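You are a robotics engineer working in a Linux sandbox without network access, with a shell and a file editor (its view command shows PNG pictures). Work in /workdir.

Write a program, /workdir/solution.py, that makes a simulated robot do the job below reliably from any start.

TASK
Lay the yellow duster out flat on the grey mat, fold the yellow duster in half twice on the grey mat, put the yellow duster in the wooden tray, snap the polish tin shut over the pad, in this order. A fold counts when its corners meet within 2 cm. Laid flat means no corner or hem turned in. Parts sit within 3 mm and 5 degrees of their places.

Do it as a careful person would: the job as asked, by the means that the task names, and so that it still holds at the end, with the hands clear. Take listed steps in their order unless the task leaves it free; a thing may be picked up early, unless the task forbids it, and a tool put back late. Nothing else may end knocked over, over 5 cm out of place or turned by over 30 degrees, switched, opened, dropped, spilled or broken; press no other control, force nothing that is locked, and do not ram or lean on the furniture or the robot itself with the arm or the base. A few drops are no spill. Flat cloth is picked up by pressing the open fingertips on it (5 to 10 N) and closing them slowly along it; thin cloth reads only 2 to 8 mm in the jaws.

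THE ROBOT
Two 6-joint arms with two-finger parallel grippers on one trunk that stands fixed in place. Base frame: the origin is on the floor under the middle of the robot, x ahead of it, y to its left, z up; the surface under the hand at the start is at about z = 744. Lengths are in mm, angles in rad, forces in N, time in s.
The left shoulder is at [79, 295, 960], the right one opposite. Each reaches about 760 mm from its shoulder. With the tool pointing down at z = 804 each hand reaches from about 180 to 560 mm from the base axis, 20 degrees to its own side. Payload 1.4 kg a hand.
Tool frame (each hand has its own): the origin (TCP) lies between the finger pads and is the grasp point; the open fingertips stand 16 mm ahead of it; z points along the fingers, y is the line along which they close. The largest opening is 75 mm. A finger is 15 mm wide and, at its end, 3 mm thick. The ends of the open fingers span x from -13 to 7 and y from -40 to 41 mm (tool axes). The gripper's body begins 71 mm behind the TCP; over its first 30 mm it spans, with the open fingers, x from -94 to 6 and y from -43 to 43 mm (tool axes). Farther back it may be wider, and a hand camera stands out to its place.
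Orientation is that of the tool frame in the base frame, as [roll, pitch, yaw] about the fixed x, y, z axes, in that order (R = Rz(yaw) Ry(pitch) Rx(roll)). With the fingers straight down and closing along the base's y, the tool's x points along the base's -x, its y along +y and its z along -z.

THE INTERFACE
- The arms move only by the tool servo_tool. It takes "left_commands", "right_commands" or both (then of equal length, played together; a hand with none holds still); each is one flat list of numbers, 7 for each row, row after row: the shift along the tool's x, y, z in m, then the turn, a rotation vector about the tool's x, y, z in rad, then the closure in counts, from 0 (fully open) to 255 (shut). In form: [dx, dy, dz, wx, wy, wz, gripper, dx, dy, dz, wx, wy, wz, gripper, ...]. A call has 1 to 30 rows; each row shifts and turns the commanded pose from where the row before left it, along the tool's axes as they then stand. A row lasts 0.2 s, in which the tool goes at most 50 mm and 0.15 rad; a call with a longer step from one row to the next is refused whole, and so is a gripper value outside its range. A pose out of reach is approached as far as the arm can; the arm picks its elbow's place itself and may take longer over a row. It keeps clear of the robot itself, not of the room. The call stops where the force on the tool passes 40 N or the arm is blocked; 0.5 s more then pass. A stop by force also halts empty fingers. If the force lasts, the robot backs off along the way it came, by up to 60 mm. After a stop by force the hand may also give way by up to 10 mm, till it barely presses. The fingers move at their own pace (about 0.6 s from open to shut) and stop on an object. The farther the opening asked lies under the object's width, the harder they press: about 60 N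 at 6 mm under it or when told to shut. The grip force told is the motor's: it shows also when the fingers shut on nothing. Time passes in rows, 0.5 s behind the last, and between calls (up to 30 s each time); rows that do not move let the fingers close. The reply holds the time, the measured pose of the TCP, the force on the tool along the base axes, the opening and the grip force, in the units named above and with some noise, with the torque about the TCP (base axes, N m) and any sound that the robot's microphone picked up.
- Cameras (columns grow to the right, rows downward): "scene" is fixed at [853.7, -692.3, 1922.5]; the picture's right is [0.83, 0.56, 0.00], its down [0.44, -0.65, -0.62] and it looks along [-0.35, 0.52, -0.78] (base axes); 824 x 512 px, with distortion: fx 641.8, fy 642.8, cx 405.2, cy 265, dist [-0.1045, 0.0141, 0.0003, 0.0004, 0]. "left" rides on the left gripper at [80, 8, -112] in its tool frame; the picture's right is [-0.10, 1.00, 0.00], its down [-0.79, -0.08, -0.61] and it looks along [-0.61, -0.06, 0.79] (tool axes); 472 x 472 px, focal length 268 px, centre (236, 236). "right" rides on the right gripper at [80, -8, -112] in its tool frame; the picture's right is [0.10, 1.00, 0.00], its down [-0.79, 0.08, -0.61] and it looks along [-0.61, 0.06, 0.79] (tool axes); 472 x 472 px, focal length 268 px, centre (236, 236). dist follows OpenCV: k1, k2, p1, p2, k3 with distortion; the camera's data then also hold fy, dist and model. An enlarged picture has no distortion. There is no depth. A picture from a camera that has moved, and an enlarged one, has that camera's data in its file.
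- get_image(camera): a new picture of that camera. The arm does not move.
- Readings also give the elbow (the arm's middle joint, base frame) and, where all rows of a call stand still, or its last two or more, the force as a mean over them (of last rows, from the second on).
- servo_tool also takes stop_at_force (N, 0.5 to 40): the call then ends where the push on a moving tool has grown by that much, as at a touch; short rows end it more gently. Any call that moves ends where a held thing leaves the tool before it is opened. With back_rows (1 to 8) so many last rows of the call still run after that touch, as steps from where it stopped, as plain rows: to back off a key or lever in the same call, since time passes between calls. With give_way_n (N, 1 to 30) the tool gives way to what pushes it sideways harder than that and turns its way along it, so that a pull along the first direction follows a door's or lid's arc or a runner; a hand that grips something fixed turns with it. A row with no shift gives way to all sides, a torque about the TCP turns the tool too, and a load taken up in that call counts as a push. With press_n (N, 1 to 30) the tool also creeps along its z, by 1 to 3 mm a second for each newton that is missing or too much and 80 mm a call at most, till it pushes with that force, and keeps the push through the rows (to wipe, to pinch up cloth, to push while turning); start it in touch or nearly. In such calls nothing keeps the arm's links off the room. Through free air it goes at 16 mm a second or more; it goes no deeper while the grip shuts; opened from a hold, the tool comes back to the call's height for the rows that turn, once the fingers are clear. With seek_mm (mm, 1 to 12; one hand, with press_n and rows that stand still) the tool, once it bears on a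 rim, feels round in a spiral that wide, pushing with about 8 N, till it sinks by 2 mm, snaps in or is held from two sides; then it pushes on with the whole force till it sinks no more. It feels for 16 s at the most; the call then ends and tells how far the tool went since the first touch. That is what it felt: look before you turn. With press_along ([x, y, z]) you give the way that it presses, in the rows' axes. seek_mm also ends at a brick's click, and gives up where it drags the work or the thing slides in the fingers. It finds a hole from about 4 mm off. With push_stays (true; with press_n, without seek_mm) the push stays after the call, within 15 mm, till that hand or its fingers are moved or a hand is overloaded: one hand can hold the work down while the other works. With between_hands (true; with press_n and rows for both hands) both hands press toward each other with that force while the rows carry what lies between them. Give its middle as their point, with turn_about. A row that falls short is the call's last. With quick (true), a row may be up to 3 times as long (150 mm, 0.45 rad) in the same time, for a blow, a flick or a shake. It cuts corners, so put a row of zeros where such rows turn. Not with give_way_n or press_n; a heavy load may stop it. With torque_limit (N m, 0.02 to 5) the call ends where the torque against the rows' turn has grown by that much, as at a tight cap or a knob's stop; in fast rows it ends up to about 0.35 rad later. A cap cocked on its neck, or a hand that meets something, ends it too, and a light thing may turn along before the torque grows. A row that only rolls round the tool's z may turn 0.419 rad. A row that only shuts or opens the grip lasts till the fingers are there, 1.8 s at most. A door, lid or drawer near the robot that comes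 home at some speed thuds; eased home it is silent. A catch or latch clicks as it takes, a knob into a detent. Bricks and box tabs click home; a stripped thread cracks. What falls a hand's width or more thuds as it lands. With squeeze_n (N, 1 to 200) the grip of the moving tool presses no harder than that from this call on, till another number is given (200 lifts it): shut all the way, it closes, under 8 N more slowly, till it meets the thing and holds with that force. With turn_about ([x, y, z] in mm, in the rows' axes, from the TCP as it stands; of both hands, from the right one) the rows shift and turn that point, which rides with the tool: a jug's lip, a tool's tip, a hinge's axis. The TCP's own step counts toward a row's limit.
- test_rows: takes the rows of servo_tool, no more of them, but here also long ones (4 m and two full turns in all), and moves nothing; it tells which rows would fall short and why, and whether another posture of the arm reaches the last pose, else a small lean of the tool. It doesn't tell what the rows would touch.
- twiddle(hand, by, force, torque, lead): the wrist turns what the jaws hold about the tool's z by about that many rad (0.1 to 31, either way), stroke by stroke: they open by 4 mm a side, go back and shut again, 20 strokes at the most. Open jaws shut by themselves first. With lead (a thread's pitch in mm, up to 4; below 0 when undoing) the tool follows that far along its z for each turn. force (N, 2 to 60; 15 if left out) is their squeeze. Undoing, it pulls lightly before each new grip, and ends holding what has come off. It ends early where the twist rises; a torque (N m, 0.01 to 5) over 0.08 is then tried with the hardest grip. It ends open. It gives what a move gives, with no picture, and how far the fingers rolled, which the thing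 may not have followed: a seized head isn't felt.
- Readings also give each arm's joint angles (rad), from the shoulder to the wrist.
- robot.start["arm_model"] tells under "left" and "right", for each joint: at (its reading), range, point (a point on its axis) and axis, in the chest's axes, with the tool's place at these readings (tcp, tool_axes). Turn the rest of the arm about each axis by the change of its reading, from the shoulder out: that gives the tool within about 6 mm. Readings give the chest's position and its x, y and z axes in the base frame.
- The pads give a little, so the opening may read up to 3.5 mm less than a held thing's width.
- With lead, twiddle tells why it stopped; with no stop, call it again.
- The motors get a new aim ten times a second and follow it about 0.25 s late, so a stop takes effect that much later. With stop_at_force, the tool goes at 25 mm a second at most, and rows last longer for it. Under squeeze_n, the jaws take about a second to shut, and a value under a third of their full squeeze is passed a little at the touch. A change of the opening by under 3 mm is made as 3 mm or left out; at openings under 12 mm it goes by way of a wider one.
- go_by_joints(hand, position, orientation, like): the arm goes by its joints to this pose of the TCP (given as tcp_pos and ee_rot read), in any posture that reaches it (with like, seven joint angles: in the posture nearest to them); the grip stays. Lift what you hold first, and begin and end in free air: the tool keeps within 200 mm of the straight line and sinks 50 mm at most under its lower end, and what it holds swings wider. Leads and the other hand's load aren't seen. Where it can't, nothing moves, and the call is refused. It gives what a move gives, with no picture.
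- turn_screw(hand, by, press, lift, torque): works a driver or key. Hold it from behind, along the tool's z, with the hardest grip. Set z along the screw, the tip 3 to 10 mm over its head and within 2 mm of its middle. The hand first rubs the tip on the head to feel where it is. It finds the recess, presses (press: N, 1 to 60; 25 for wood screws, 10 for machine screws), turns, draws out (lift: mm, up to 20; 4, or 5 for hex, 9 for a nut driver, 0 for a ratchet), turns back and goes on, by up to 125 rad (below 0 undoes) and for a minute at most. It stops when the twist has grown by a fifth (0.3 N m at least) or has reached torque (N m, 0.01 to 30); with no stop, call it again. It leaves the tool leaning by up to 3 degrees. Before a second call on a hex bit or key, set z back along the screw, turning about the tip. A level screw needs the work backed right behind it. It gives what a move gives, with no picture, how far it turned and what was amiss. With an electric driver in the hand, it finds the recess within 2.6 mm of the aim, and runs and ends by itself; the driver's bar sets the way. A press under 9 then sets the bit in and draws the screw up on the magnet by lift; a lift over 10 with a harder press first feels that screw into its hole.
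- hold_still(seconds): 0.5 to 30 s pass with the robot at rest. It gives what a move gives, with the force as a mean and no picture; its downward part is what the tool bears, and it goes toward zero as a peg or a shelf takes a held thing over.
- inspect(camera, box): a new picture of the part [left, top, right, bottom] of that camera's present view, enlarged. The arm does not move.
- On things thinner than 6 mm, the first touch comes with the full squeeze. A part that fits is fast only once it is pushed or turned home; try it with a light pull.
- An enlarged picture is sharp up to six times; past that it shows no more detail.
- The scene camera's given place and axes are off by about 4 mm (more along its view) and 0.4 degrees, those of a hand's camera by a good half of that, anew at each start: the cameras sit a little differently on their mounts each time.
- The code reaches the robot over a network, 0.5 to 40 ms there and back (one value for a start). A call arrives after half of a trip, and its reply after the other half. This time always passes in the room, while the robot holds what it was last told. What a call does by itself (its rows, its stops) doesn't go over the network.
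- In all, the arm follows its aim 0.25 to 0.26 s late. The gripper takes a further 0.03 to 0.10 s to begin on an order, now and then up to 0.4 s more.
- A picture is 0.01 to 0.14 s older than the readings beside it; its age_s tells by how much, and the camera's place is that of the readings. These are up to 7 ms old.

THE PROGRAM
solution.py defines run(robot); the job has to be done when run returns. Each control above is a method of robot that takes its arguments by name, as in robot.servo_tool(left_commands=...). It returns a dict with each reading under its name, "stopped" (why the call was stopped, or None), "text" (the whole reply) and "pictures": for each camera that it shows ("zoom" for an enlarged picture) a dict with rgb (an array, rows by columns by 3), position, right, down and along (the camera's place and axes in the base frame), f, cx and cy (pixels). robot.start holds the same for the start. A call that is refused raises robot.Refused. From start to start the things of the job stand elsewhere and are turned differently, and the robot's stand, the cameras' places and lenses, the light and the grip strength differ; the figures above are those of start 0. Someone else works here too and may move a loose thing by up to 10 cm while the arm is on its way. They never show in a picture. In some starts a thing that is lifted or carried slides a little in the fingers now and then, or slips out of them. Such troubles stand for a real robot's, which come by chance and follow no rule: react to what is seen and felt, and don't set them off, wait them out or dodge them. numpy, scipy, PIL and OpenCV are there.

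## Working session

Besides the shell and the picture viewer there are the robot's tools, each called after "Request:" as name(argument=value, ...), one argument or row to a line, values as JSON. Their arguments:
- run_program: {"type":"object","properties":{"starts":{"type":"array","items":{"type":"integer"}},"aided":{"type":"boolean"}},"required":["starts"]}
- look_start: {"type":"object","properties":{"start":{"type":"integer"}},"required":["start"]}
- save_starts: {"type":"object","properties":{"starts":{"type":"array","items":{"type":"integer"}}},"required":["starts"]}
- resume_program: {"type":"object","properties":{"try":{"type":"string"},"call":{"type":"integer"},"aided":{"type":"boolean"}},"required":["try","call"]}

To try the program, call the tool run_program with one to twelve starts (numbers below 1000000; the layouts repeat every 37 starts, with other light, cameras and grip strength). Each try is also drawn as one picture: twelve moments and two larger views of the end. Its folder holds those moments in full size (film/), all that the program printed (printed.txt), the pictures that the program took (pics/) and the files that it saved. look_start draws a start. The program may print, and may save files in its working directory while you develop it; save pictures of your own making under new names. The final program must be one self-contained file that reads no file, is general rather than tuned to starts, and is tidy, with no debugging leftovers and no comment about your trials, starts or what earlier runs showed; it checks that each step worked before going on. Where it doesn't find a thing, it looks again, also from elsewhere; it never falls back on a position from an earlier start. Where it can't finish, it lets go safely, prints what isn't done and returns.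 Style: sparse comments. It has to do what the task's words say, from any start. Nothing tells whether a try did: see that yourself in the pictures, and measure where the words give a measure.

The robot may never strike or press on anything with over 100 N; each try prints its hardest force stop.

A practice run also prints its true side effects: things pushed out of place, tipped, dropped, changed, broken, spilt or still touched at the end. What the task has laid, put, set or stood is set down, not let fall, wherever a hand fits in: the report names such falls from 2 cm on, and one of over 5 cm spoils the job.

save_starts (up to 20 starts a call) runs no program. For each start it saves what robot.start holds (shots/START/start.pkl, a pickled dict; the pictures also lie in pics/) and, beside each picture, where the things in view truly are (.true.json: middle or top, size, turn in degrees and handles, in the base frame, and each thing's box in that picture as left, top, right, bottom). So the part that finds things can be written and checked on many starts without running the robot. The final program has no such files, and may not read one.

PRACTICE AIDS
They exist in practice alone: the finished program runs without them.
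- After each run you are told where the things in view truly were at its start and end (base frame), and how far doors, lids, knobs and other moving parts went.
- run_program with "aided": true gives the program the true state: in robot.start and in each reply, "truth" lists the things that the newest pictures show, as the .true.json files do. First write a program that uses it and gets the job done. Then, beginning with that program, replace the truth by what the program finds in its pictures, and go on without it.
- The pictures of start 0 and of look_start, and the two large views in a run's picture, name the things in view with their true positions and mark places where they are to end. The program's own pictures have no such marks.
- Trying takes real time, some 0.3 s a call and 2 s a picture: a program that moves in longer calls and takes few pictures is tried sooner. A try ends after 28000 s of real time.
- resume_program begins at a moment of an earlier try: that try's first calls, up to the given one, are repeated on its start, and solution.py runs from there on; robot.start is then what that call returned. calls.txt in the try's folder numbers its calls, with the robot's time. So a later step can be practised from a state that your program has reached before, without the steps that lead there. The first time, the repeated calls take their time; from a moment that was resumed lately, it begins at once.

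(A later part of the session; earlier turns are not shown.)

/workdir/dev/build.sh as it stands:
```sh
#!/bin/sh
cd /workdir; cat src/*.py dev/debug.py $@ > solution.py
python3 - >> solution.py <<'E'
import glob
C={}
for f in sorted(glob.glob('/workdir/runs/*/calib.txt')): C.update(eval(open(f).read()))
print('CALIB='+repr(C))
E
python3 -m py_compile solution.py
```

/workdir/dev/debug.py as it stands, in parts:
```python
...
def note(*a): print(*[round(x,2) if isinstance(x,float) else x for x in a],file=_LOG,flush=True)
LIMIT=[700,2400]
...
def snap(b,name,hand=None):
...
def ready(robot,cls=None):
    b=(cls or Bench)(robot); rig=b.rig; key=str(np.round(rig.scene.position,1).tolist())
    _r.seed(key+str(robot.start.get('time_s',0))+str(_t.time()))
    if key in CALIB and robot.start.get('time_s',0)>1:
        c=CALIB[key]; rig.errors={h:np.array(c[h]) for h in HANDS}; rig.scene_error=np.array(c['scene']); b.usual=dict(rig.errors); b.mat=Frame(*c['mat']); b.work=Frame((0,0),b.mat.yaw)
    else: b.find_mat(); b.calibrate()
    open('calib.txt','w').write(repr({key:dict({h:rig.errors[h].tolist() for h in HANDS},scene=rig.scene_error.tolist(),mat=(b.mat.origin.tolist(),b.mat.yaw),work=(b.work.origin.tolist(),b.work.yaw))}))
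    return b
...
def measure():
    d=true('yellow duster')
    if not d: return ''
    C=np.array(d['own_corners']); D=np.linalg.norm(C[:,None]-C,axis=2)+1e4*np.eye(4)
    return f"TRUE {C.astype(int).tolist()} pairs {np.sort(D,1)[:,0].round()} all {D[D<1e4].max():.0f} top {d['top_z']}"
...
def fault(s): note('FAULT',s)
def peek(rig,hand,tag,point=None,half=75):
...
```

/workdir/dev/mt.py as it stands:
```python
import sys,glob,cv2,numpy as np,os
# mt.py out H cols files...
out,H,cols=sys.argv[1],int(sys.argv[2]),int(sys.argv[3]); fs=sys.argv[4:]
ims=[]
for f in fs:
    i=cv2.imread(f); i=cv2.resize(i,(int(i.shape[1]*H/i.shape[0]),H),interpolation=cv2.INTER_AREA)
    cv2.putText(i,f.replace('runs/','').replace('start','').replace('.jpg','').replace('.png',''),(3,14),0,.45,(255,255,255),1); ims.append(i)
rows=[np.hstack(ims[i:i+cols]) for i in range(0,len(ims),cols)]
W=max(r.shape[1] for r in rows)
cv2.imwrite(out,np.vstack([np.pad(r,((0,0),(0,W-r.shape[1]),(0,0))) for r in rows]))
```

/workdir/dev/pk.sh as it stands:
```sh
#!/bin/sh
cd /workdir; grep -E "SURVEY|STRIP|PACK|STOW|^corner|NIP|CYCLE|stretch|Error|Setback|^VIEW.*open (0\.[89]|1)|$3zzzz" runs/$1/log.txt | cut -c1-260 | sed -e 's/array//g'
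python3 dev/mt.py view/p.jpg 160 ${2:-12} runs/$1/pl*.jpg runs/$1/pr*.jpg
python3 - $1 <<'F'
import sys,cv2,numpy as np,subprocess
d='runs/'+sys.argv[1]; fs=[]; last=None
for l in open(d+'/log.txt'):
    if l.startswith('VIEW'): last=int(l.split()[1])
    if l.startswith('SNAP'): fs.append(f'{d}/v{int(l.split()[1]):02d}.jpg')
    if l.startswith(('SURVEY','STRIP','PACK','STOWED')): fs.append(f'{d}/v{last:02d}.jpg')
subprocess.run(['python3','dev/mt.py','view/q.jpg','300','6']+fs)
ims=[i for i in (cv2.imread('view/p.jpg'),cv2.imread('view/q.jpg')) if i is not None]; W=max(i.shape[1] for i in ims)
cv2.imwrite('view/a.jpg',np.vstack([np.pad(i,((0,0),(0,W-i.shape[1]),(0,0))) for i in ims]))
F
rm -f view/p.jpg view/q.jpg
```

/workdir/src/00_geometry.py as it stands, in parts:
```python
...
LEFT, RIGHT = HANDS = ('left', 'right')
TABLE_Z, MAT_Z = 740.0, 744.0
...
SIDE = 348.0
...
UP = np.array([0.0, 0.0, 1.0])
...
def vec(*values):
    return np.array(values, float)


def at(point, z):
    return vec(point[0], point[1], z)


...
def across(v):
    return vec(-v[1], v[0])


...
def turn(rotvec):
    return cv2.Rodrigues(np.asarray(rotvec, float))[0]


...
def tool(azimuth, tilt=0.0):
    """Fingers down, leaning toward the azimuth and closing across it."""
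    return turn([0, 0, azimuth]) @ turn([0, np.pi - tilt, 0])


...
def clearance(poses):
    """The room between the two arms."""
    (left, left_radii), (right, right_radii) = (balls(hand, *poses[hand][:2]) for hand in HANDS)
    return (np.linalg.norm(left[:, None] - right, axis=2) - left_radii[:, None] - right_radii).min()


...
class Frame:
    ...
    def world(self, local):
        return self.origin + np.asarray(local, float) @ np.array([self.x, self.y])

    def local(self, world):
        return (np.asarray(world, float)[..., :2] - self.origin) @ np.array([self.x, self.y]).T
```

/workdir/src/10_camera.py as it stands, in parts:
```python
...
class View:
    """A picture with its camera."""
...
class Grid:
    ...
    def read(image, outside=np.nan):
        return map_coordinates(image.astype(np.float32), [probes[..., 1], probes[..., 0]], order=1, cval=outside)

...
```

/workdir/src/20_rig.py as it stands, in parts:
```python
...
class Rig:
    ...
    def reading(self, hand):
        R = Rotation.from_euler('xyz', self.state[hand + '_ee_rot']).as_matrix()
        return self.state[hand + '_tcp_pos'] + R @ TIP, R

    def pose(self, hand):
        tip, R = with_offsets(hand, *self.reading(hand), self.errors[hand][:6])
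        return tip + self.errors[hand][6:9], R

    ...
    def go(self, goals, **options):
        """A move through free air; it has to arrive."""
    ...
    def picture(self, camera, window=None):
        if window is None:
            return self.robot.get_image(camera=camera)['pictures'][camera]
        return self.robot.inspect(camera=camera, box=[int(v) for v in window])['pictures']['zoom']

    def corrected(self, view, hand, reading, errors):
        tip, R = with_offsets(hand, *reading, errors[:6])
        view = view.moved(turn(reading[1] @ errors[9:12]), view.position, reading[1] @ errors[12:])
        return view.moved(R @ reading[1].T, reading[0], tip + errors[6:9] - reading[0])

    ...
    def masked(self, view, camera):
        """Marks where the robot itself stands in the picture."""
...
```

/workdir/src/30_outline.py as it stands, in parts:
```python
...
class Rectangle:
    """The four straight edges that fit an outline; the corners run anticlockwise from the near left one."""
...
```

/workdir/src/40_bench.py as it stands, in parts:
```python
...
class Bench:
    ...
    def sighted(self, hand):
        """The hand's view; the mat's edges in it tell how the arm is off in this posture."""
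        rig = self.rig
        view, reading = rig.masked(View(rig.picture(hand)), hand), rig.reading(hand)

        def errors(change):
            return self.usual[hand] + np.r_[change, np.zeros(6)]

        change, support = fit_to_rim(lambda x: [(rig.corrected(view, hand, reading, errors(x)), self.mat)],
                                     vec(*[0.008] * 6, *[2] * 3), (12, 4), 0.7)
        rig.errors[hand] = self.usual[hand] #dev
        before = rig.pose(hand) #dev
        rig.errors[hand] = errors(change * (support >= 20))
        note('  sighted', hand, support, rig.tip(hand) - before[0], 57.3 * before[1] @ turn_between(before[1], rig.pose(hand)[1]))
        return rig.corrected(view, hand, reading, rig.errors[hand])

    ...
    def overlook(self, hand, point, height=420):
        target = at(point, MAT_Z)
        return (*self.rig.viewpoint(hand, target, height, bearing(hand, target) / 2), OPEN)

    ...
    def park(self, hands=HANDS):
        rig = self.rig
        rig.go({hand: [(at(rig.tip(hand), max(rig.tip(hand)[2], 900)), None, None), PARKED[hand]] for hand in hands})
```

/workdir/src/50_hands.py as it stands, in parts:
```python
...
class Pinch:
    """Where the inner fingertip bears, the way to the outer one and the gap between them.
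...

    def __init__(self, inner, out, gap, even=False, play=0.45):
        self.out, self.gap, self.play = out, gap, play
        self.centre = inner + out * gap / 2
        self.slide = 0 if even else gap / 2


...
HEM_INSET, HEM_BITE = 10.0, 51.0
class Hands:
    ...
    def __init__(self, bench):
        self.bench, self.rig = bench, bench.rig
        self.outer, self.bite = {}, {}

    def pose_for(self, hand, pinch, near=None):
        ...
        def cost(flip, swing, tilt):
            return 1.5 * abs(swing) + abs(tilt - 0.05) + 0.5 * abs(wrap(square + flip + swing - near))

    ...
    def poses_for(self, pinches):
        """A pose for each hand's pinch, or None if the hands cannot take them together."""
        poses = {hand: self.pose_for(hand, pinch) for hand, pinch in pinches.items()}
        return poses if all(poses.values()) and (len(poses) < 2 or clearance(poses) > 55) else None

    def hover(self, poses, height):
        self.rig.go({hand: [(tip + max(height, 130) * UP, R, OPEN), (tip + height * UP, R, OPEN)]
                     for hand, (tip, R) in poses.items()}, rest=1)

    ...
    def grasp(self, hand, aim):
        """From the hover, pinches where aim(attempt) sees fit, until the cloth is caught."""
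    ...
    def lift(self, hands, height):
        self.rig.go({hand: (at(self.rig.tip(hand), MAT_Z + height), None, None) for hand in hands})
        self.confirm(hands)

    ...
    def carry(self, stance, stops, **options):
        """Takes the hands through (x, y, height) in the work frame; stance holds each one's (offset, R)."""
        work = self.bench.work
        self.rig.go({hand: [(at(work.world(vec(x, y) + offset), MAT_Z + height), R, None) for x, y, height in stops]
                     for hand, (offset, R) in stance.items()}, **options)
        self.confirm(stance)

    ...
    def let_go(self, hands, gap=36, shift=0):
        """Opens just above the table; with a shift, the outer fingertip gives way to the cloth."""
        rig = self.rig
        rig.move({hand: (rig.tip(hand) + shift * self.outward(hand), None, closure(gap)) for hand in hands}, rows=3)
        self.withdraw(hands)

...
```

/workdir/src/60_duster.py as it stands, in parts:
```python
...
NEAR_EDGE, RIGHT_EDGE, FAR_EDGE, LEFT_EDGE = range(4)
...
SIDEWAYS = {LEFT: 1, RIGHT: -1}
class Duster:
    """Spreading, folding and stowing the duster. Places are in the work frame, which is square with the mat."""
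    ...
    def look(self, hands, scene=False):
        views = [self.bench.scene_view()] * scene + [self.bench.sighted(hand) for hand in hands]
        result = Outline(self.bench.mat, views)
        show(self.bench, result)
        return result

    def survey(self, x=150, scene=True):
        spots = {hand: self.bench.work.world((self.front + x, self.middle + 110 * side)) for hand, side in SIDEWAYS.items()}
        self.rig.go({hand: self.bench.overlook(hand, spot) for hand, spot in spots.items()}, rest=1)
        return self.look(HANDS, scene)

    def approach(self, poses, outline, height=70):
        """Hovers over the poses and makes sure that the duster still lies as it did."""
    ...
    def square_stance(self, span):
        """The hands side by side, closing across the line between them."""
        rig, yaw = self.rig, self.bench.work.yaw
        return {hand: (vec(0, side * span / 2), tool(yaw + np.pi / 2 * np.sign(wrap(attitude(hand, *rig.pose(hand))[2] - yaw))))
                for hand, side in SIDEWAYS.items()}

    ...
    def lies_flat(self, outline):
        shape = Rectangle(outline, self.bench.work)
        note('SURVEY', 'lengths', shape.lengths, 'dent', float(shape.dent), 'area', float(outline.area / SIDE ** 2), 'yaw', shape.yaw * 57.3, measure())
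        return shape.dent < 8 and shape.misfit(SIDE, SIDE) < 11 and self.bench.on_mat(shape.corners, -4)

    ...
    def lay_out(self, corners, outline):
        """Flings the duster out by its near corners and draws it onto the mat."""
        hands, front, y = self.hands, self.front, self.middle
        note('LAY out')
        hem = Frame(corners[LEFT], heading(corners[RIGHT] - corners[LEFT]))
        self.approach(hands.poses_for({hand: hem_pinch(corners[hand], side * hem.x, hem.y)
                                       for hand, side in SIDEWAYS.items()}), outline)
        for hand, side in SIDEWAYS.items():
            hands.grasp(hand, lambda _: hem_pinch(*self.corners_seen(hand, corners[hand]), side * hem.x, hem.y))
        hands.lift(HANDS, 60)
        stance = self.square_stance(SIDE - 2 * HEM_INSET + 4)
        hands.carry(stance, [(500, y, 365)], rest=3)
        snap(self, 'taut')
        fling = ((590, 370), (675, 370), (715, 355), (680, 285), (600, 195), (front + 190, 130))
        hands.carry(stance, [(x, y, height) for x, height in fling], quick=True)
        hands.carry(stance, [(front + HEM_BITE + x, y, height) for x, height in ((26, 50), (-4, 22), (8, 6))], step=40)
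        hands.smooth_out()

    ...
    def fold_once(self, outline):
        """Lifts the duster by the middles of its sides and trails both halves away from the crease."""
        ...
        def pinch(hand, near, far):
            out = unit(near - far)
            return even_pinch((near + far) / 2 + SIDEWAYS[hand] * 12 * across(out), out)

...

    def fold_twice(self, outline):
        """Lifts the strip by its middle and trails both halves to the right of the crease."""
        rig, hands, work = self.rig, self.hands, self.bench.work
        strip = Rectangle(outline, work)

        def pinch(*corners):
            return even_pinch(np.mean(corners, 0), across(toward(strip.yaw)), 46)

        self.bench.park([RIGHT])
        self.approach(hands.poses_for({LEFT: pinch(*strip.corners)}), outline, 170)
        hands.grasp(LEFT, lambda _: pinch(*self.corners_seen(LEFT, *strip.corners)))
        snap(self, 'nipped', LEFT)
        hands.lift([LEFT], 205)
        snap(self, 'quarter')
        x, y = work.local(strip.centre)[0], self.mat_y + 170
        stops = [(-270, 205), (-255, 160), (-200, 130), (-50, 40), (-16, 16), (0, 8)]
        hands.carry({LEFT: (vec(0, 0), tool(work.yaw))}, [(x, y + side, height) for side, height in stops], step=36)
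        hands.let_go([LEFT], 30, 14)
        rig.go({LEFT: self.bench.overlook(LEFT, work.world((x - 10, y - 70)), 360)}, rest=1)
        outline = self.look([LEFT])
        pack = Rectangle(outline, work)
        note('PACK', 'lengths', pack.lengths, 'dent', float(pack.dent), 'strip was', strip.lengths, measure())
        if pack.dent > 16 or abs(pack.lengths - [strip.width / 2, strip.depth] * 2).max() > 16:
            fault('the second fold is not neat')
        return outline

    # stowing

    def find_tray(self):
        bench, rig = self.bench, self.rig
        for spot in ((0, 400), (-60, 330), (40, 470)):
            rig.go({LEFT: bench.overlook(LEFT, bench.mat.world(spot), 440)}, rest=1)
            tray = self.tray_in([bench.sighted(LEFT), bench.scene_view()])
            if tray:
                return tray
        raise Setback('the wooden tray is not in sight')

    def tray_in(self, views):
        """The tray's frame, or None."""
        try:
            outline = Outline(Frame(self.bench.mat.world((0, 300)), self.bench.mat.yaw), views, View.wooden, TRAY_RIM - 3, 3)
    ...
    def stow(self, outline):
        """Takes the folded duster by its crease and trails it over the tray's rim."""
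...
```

View /workdir/view/a.jpg

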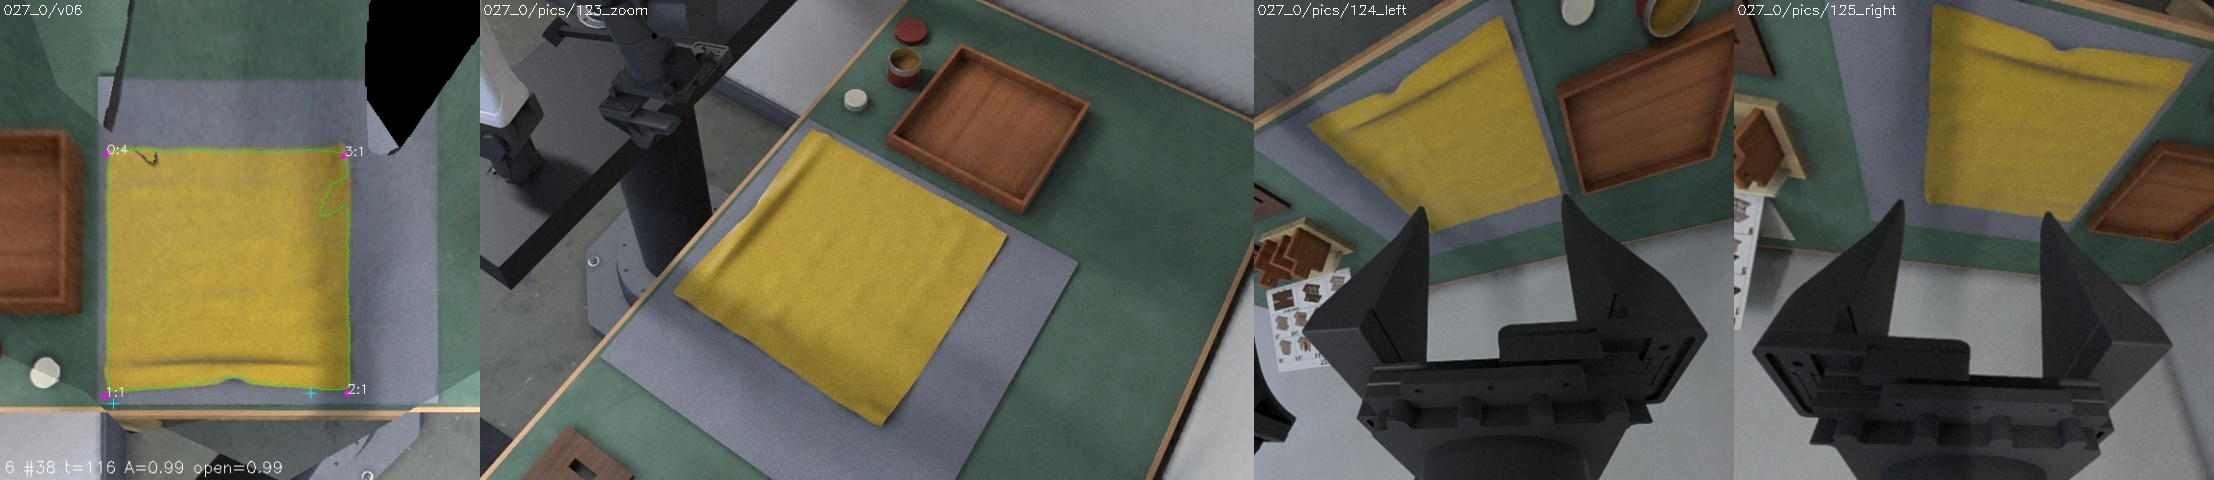

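```bash
cd /workdir && python3 - <<'E'
import re
p='src/40_bench.py'; s=open(p).read()
s=s.replace("""        view, reading = rig.masked(View(rig.picture(hand)), hand), rig.reading(hand)

        def errors""","""        view, reading = View(rig.picture(hand)), rig.reading(hand)
        view.hidden = rig.masked(rig.corrected(view, hand, reading, rig.errors[hand]), hand).hidden

        def errors""")
open(p,'w').write(s)
p='src/60_duster.py'; s=open(p).read()
s=s.replace("stance = self.square_stance(SIDE - 2 * HEM_INSET + 4)","stance = self.square_stance(SIDE - 2 * HEM_INSET + 13)")
open(p,'w').write(s)
E
cat > dev/plan.py <<'E'
STOW=('low',)
def main(robot):
    LIMIT[:]=[900,2400]
    b=ready(robot); d=Duster(b)
    o=d.survey(); d.lies_flat(o)
    d.stow(d.fold_twice(d.fold_once(o)))
E
dev/build.sh dev/plan.py
```

```text
(no output)
```

Request:
resume_program(
  try="027_start0",
  call=102,
  aided=true,
)

```text
start 0: the program ran to its end; ended at 203 s after 74 calls; force stops 0; side effects: none; picture: runs/028_start0/film.png
truly, at the start (base frame, mm): yellow duster middle [376.0, 24.0, 762.0], its own corners [[350.0, 71.0, 746.0], [274.0, -15.0, 731.0], [392.0, 24.0, 775.0], [497.0, 88.0, 741.0]], 29% lying open; grey mat top [545.0, -175.0, 744.0], turned -90.0 degrees; wooden tray top [560.0, 220.0, 746.0], turned -90.0 degrees; polish tin middle [387.0, 241.0, 763.0], turned -81.0 degrees; round pad middle [351.0, 147.0, 748.0], turned 101.0 degrees; polish tin lid middle [346.0, 335.0, 746.0], turned -28.0 degrees; wooden tray middle [560.0, 220.0, 755.0], turned -90.0 degrees
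truly, at the end (base frame, mm): yellow duster middle [542.0, 175.0, 760.0], its own corners [[566.0, 121.0, 756.0], [431.0, 90.0, 741.0], [665.0, 46.0, 746.0], [598.0, 137.0, 747.0]], 32% lying open; grey mat top [545.0, -175.0, 744.0], turned -90.0 degrees; wooden tray top [560.0, 220.0, 746.0], turned -90.0 degrees; polish tin middle [387.0, 241.0, 763.0], turned -81.0 degrees; round pad middle [351.0, 147.0, 748.0], turned 101.0 degrees; polish tin lid middle [346.0, 335.0, 746.0], turned -28.0 degrees; wooden tray middle [560.0, 220.0, 755.0], turned -90.0 degrees; left chest side middle [545.0, -555.0, 813.0], turned -90.0 degrees; chest cover board middle [395.0, -615.0, 757.0], turned -90.0 degrees; chest partition middle [545.0, -615.0, 796.0], turned -90.0 degrees
```

```bash
cd /workdir && dev/pk.sh 028_start0 12 "TRAY|FAULT|SNAP|"
```

```text
VIEW 1 #5 t=117 A=1.00 corners [[677, 56, 748], [323, 59, 745], [326, -295, 745], [674, -291, 745]] open 0.99 top 759.0
SURVEY lengths [350.3 339.7 350.1 345.7] dent 12.7 area 1.0 yaw -0.22 TRUE [[677, 56, 748], [323, 59, 745], [326, -295, 745], [674, -291, 745]] pairs [347. 354. 348. 347.] all 496 top 759.0
VIEW 2 #9 t=121 A=1.02 corners [[677, 56, 748], [323, 59, 745], [326, -295, 745], [674, -291, 745]] open 0.99 top 759.0
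VIEW 3 #11 t=121 A=0.86 corners [[677, 56, 748], [323, 59, 745], [326, -295, 745], [674, -291, 745]] open 0.99 top 759.0
NIP left => 2.1 at [506.7  38.9] err [-1.5  0.1  3. ] att [ -8.6   0.1 -90.5]
VIEW 4 #17 t=130 A=0.81 corners [[664, 62, 748], [345, 69, 745], [324, -290, 745], [675, -290, 745]] open 0.96 top 760.0
NIP right => 2.1 at [ 510.2 -280.8] err [-0.6 -1.4 -3.4] att [ 2.9 -0.1 88.7]
SNAP 5 half corners [[626, 25, 789], [611, 28, 783], [611, -330, 789], [613, -316, 794]] open 0.09 top 965.0 [615.8  13.5 947.7] [ 617.4 -316.   947.6]
STRIP lengths [356.6 176.8 352.6 172.5] dent 7.0 flat was [350.3 339.7 350.1 345.7] TRUE [[528, 23, 752], [530, 27, 745], [513, -332, 745], [513, -322, 747]] pairs [ 8.  8. 10. 10.] all 359 top 758.0
NIP left => 1.8 at [ 450.5 -149.7] err [1.1 1.1 6.9] att [ -1.5 -34.3  -2.5]
SNAP 9 nipped corners [[542, -5, 751], [528, 22, 745], [512, -331, 745], [512, -317, 747]] open 0.47 top 767.0 [ 457.2 -153.2  750.7] [ 330.7 -332.3 1039.5]
SNAP 10 quarter corners [[504, -148, 763], [516, 23, 745], [509, -330, 745], [515, -146, 767]] open 0.27 top 942.0 [ 456.3 -151.7  934.9] [ 330.7 -332.3 1039.5]
PACK lengths [178.4 195.  304.6 122.6] dent 33.58 strip was [356.6 176.8 352.6 172.5] TRUE [[460, -185, 746], [402, -14, 745], [525, -293, 745], [473, -192, 745]] pairs [ 15. 181. 114.  15.] all 305 top 787.0
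FAULT the second fold is not neat
TRAY [566.5 216.9] [238.3 239.3 238.3 240.4] 4.68 {'name': 'wooden tray', 'centre': [560.0, 220.0, 755.0], 'size': [240.0, 240.0, 30.0], 'yaw': -90.0, 'tilt': 0, 'foot_top_z': [740.0, 770.0]}
NIP left => 5.0 at [442.4 -30. ] err [-0.5 -0.3  4.1] att [ 1.1 -5.6 11.2]
SNAP 13 low corners [[463, -183, 745], [402, -14, 745], [530, -286, 745], [477, -185, 745]] open 0.25 top 803.0 [446.9 -49.2 784.7] [ 330.2 -331.7 1039.6]
TRAY [566.9 208.3] [254.3 240.1 257.  241. ] 15.36 {'name': 'wooden tray', 'centre': [560.0, 220.0, 755.0], 'size': [240.0, 240.0, 30.0], 'yaw': -90.0, 'tilt': 0, 'foot_top_z': [740.0, 770.0]}
TRAY [561.9 308.4] [144.9 479.2 261.9 247.5] 169.99 {'name': 'wooden tray', 'centre': [560.0, 220.0, 755.0], 'size': [240.0, 240.0, 30.0], 'yaw': -90.0, 'tilt': 0, 'foot_top_z': [740.0, 770.0]}
STOWED lengths [282.1 278.1 281.9  45.4] dent 34.42 reach [-144.6 -164.4] [126.3  91.5] TRUE [[566, 121, 756], [431, 90, 741], [665, 46, 746], [598, 137, 747]] pairs [ 37. 139. 113.  37.] all 238 top 789.0[ WARN:0@0.010] global loadsave.cpp:275 findDecoder imread_('runs/028_start0/pl*.jpg'): can't open/read file: check file path/integrity
Traceback (most recent call last):
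  File "/workdir/dev/mt.py", line 6, in <module>
    i=cv2.imread(f); i=cv2.resize(i,(int(i.shape[1]*H/i.shape[0]),H),interpolation=cv2.INTER_AREA)
                                         ^^^^^^^
AttributeError: 'NoneType' object has no attribute 'shape'
[ WARN:0@0.207] global loadsave.cpp:275 findDecoder imread_('view/p.jpg'): can't open/read file: check file path/integrity
```

View /workdir/view/a.jpg

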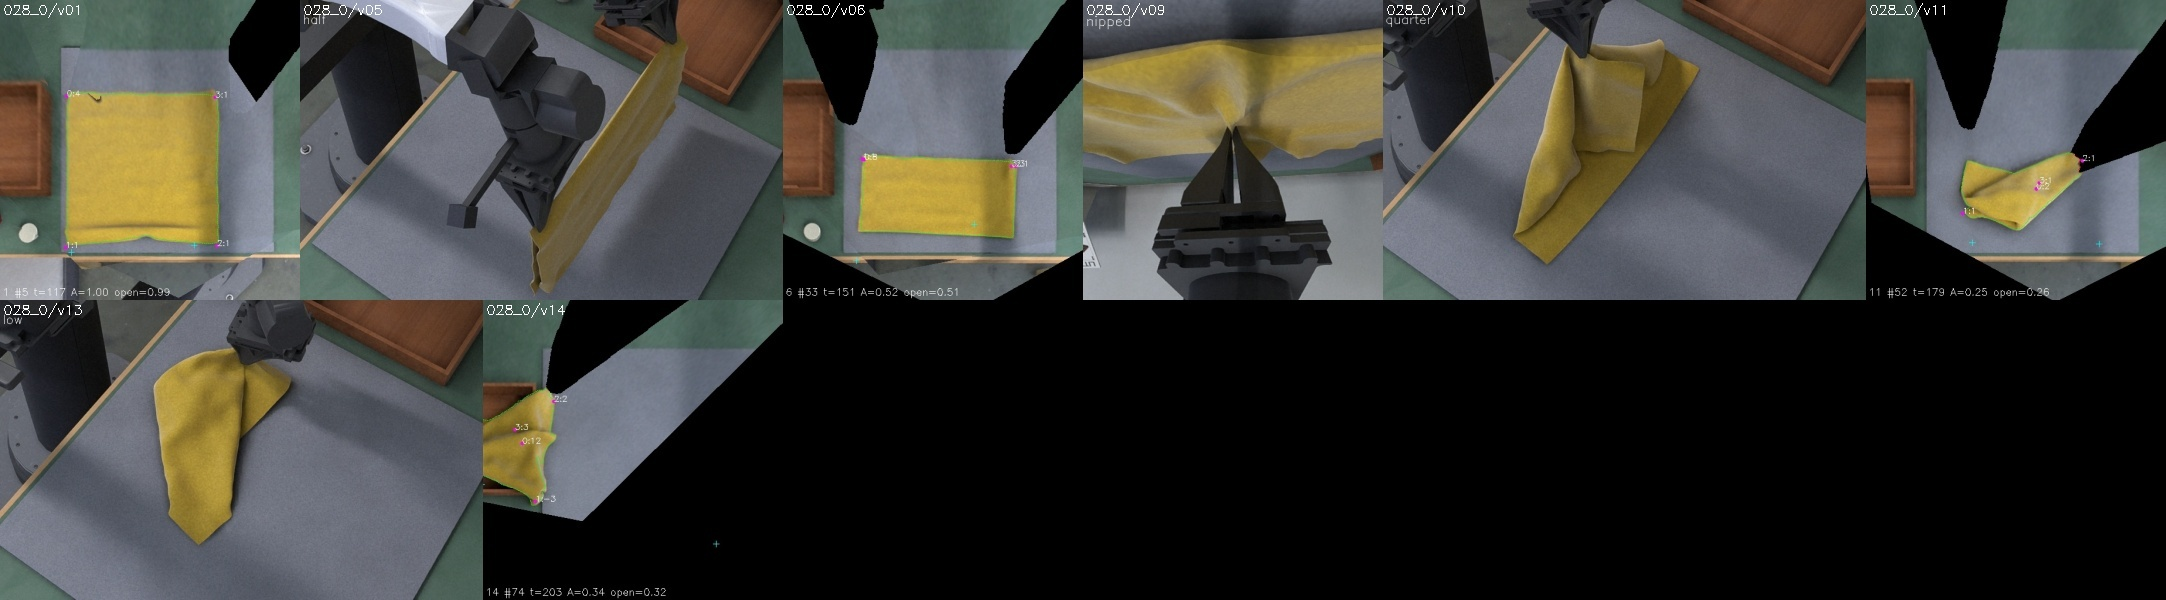

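```bash
cd /workdir && sed -i 's#^python3 dev/mt.py view/p.jpg.*#ls runs/$1/p[lr][0-9]*.jpg >/dev/null 2>\&1 \&\& python3 dev/mt.py view/p.jpg 160 ${2:-12} runs/$1/p[lr][0-9]*.jpg#; s#cv2.imread(.view/p.jpg.),#__import__("os").path.exists("view/p.jpg") and cv2.imread("view/p.jpg"),#; s#if i is not None\]#if i is not None and i is not False]#' dev/pk.sh; sed -n 125,142p runs/028_start0/calls.txt | cut -c1-150; grep -E "^  #(1[0-9]|2[0-9]|3[0-4]) " runs/028_start0/log.txt | cut -c1-200
```

```text
125 139.1 s servo_tool
126 140.7 s servo_tool
127 142.6 s servo_tool
128 142.6 s inspect
129 145.7 s servo_tool
130 147.3 s servo_tool
131 148.3 s servo_tool
132 151.4 s servo_tool
133 151.5 s inspect
134 151.5 s get_image
135 151.7 s get_image
136 153.6 s servo_tool
137 155.9 s servo_tool
138 155.9 s inspect
139 156.0 s get_image
140 156.5 s inspect
141 156.6 s get_image
142 158.4 s servo_tool
  #12 servo_tool t=123.7 w=88 4  l[498, 36, 791] F[0, 0, 0] g39.8
  #13 servo_tool t=124.5 w=88 1  l[500, 35, 768] F[-2, 1, 1] g39.8
  #14 servo_tool t=126.0 w=90 5 {'press_n': 8} l[500, 35, 764] F[0, 0, 9] g39.8
  #15 servo_tool t=130.0 w=95 7 {'press_n': 8} l[503, 35, 764] F[2, -1, 11] g2.1
  #18 servo_tool t=131.8 w=100 4  r[499, -277, 793] F[1, 0, 1] g40.3
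  #19 servo_tool t=132.5 w=101 1  r[501, -278, 768] F[-1, 0, 0] g40.3
  #20 servo_tool t=134.1 w=104 5 {'press_n': 8} r[501, -279, 759] F[0, 1, 9] g40.3
  #21 servo_tool t=135.0 w=106 2 {'press_n': 8} r[502, -279, 759] F[-2, 0, 8] g40.1
  #22 servo_tool t=135.9 w=108 2 {'press_n': 8} r[502, -279, 759] F[0, 2, 12] g40.1
  #23 servo_tool t=139.1 w=114 7 {'press_n': 8} r[501, -280, 759] F[-2, 0, 7] g2.1
  #24 servo_tool t=140.7 w=118 5  l[498, 37, 953] F[0, 0, -2] g2.1 r[500, -281, 955] F[-2, 0, 0] g2.1
  #25 servo_tool t=142.6 w=123 7  l[598, 13, 968] F[-1, 0, 0] g2.1 r[603, -312, 965] F[-1, 0, -1] g2.1
  #27 servo_tool t=145.7 w=132 12  l[361, 2, 766] F[2, -2, 5] g2.0 r[354, -311, 765] F[1, 1, 0] g2.1
  #28 servo_tool t=147.3 w=136 3  l[344, 7, 764] F[2, 0, 1] g30.6 r[336, -313, 764] F[1, 0, 0] g30.1
  #29 servo_tool t=148.3 w=138 2  l[338, 9, 840] F[0, 0, -1] g30.5 r[336, -312, 843] F[1, 0, -1] g30.1
  #30 servo_tool t=151.4 w=140 13  l[275, 36, 1085] F[0, 1, 0] g75.0 r[368, -232, 1022] F[-1, 0, -1] g75.0
  #34 servo_tool t=153.6 w=143 4  r[322, -328, 1056] F[1, 0, 0] g75.0
```

```bash
cd /workdir && python3 - <<'E'
p='src/50_hands.py'; s=open(p).read()
s=s.replace("""    def __init__(self, inner, out, gap, even=False, play=0.45):
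        self.out, self.gap, self.play = out, gap, play""","""    def __init__(self, inner, out, gap, even=False, play=0.45, tilt=0.05):
        self.out, self.gap, self.play, self.tilt = out, gap, play, tilt""")
s=s.replace("abs(tilt - 0.05) +","abs(tilt - pinch.tilt) +")
open(p,'w').write(s)
p='src/60_duster.py'; s=open(p).read()
a=s.index("    def fold_twice"); b=s.index("    # stowing")
s=s[:a]+'''    def fold_twice(self, outline):
        """Lifts the strip by the middles of its long edges and trails both halves to the right of the crease."""
        rig, hands, work = self.rig, self.hands, self.bench.work
        strip = Rectangle(outline, work)
        pinches = {}
        for hand, edge in ((LEFT, NEAR_EDGE), (RIGHT, FAR_EDGE)):
            middle, along = strip.middle(edge)
            pinches[hand] = Pinch(middle + BITE * across(along) - BIAS * work.y, -across(along), BITE + 8, play=0.1, tilt=0.3)
        rig.go({RIGHT: (at(work.world(work.local(strip.centre) + [0, -200]), MAT_Z + 260), tool(work.yaw), None)})
        self.approach(hands.poses_for({LEFT: pinches[LEFT]}), outline, 100)
        hands.grasp(LEFT, lambda _: pinches[LEFT])
        peek(rig, LEFT, 'near')
        tip, R = rig.pose(LEFT)
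        rig.go({LEFT: (tip + 8 * UP, turn(at(-0.45 * work.y, 0)) @ R, None)})
        hands.hover(hands.poses_for({RIGHT: pinches[RIGHT]}), 100)
        self.look([RIGHT])
        hands.grasp(RIGHT, lambda _: pinches[RIGHT])
        peek(rig, RIGHT, 'far')
        note('CLEAR', clearance({hand: rig.pose(hand) for hand in HANDS}))
        hands.lift(HANDS, 200)
        x, y = work.local(strip.centre)
        reach = strip.depth / 2 - BITE + 4
        stance = {hand: (vec(-side * reach, 0), rig.pose(hand)[1]) for hand, side in SIDEWAYS.items()}
        end = min(y + 240, self.mat_y + 225)
        hands.carry(stance, [(x, end - 264, 200)], rest=3)
        snap(self, 'quarter')
        stops = [(-249, 160), (-189, 130), (-44, 40), (-14, 18), (0, 10)]
        hands.carry(stance, [(x, end + side, height) for side, height in stops], step=36)
        snap(self, 'laid')
        hands.let_go(HANDS, 30, 14)
        self.bench.park([RIGHT])
        rig.go({LEFT: self.bench.overlook(LEFT, work.world((x - 10, end - 80)), 360)}, rest=1)
        outline = self.look([LEFT])
        pack = Rectangle(outline, work)
        note('PACK', 'lengths', pack.lengths, 'dent', float(pack.dent), 'strip was', strip.lengths, measure())
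        if pack.dent > 16 or abs(pack.lengths - [strip.width / 2, strip.depth] * 2).max() > 16:
            fault('the second fold is not neat')
        return outline

'''+s[b:]
open(p,'w').write(s)
E
cat > dev/plan.py <<'E'
STOW=('low',); BITE=28; BIAS=0
def main(robot):
    LIMIT[:]=[900,2400]
    b=ready(robot); d=Duster(b)
    o=d.look(HANDS)
    d.stow(d.fold_twice(o))
E
dev/build.sh dev/plan.py
```

```text
(no output)
```

Request:
resume_program(
  try="028_start0",
  call=135,
  aided=true,
)

```text
start 0: the program ran to its end; ended at 184 s after 32 calls; force stops 0; side effects: wax cloth is still touched; picture: runs/029_start0/film.png
truly, at the start (base frame, mm): yellow duster middle [376.0, 24.0, 762.0], its own corners [[350.0, 71.0, 746.0], [274.0, -15.0, 731.0], [392.0, 24.0, 775.0], [497.0, 88.0, 741.0]], 29% lying open; grey mat top [545.0, -175.0, 744.0], turned -90.0 degrees; wooden tray top [560.0, 220.0, 746.0], turned -90.0 degrees; polish tin middle [387.0, 241.0, 763.0], turned -81.0 degrees; round pad middle [351.0, 147.0, 748.0], turned 101.0 degrees; polish tin lid middle [346.0, 335.0, 746.0], turned -28.0 degrees; wooden tray middle [560.0, 220.0, 755.0], turned -90.0 degrees
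truly, at the end (base frame, mm): yellow duster middle [444.0, -148.0, 848.0], its own corners [[541.0, -118.0, 796.0], [539.0, -130.0, 786.0], [532.0, -196.0, 780.0], [511.0, -219.0, 801.0]], 14% lying open; grey mat top [545.0, -175.0, 744.0], turned -90.0 degrees; wooden tray top [560.0, 220.0, 746.0], turned -90.0 degrees; polish tin middle [387.0, 241.0, 763.0], turned -81.0 degrees; round pad middle [351.0, 147.0, 748.0], turned 101.0 degrees; polish tin lid middle [346.0, 335.0, 746.0], turned -28.0 degrees; wooden tray middle [560.0, 220.0, 755.0], turned -90.0 degrees; left chest side middle [545.0, -555.0, 813.0], turned -90.0 degrees
t))
         ~~~~^^^^^^^^^^^^
  File "solution.py", line 1602, in main
    d.stow(d.fold_twice(o))
           ~~~~~~~~~~~~^^^
  File "solution.py", line 1215, in fold_twice
    hands.lift(HANDS, 200)
    ~~~~~~~~~~^^^^^^^^^^^^
  File "solution.py", line 896, in lift
    self.rig.go({hand: (at(self.rig.tip(hand), MAT_Z + height), None, None) for hand in hands})
    ~~~~~~~~~~~^^^^^^^^^^^^^^^^^^^^^^^^^^^^^^^^^^^^^^^^^^^^^^^^^^^^^^^^^^^^^^^^^^^^^^^^^^^^^^^^
  File "solution.py", line 473, in go
    raise Setback('the arm was stopped on its way')
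<run_path>.Setback: the arm was stopped on its way
```

```bash
cd /workdir && dev/pk.sh 029_start0 12 "TRAY|FAULT|SNAP|CLEAR|PEEK|stopped|short|"
```

```text
NIP left => 2.8 at [ 365.2 -151.6] err [ 0.6 -1.6  2.9] att [-17.2   0.8 -92.8]
PEEK 3 left near [ 377.5 -153.4  746.4] 2.8 [-4.4  2.9  9.4] TRUE [[519, 21, 752], [521, 26, 745], [510, -330, 745], [509, -320, 747]] pairs [ 9.  9. 10. 10.] all 356 top 764.0
NIP right => 2.1 at [ 519.9 -150.5] err [-1.   0.5 -3.5] att [17.2 -0.6 87.9]
PEEK 5 right far [ 506.3 -146.3  741.7] 2.1 [ 2.2  0.7 10.4] TRUE [[521, 16, 751], [524, 20, 745], [522, -312, 745], [519, -304, 747]] pairs [8. 8. 9. 9.] all 332 top 766.0
CLEAR 56.02
  #30 servo_tool t=182.4 w=124 5  l[358, -163, 907] F[1, -1, 0] g2.6 r[494, -151, 916] F[1, -1, -1] g2.0 left hand out of reach, approached as far as the arm can: row 4 (row 4: the arm would meet the other arm; short by 16.0 mm and 0.0 rad)
  #31 servo_tool t=183.2 w=127 2  l[359, -163, 915] F[0, 0, 0] g2.6 r[492, -150, 938] F[0, 0, 0] g2.0 left hand out of reach, approached as far as the arm can: row 1 (row 1: the arm would meet the other arm; short by 24.0 mm and 0.0 rad)
  #32 servo_tool t=184.1 w=130 2  l[359, -163, 920] F[0, 2, -1] g2.6 r[493, -150, 939] F[0, 1, -1] g2.0 left hand out of reach, approached as far as the arm can: row 1 (row 1: the arm would meet the other arm; short by 20.0 mm and 0.0 rad) right hand out of re
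    raise Setback('the arm was stopped on its way')
<run_path>.Setback: the arm was stopped on its wayTraceback (most recent call last):
  File "/workdir/dev/mt.py", line 9, in <module>
    W=max(r.shape[1] for r in rows)
ValueError: max() iterable argument is empty
[ WARN:0@0.186] global loadsave.cpp:275 findDecoder imread_('view/q.jpg'): can't open/read file: check file path/integrity
```

View /workdir/view/a.jpg

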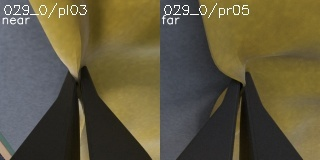

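```bash
cd /workdir && ls runs/029_start0/film; grep -E "^  #(2[0-9]|3[0-2]) " runs/029_start0/log.txt | cut -c1-420; python3 dev/mt.py view/a.jpg 512 2 runs/029_start0/film/1[12]*
```

```text
00_113s.png
01_121s.png
02_130s.png
03_130s.png
04_139s.png
05_147s.png
06_152s.png
07_160s.png
08_169s.png
09_169s.png
10_178s.png
11_184s.png
  #22 servo_tool t=173.9 w=100 3  r[509, -151, 793] F[0, 0, 0] g35.8
  #23 servo_tool t=174.7 w=101 1  r[510, -151, 771] F[1, 0, 0] g35.8
  #24 servo_tool t=176.2 w=105 5 {'press_n': 8} r[510, -151, 761] F[0, 0, 9] g35.8
  #25 servo_tool t=177.2 w=107 2 {'press_n': 8} r[510, -151, 761] F[-2, 0, 6] g35.8
  #26 servo_tool t=178.1 w=110 2 {'press_n': 8} r[511, -151, 761] F[0, 0, 7] g35.8
  #27 servo_tool t=179.1 w=112 2 {'press_n': 8} r[511, -151, 760] F[-2, -1, 9] g35.8
  #28 servo_tool t=181.0 w=119 7 {'press_n': 8} r[498, -148, 761] F[2, 1, 10] g2.1
  #30 servo_tool t=182.4 w=124 5  l[358, -163, 907] F[1, -1, 0] g2.6 r[494, -151, 916] F[1, -1, -1] g2.0 left hand out of reach, approached as far as the arm can: row 4 (row 4: the arm would meet the other arm; short by 16.0 mm and 0.0 rad)
  #31 servo_tool t=183.2 w=127 2  l[359, -163, 915] F[0, 0, 0] g2.6 r[492, -150, 938] F[0, 0, 0] g2.0 left hand out of reach, approached as far as the arm can: row 1 (row 1: the arm would meet the other arm; short by 24.0 mm and 0.0 rad)
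  #32 servo_tool t=184.1 w=130 2  l[359, -163, 920] F[0, 2, -1] g2.6 r[493, -150, 939] F[0, 1, -1] g2.0 left hand out of reach, approached as far as the arm can: row 1 (row 1: the arm would meet the other arm; short by 20.0 mm and 0.0 rad) right hand out of reach, approached as far as the arm can: row 1 (row 1: the arm would meet the other arm; short by 13.0 mm and 0.017 rad)
```

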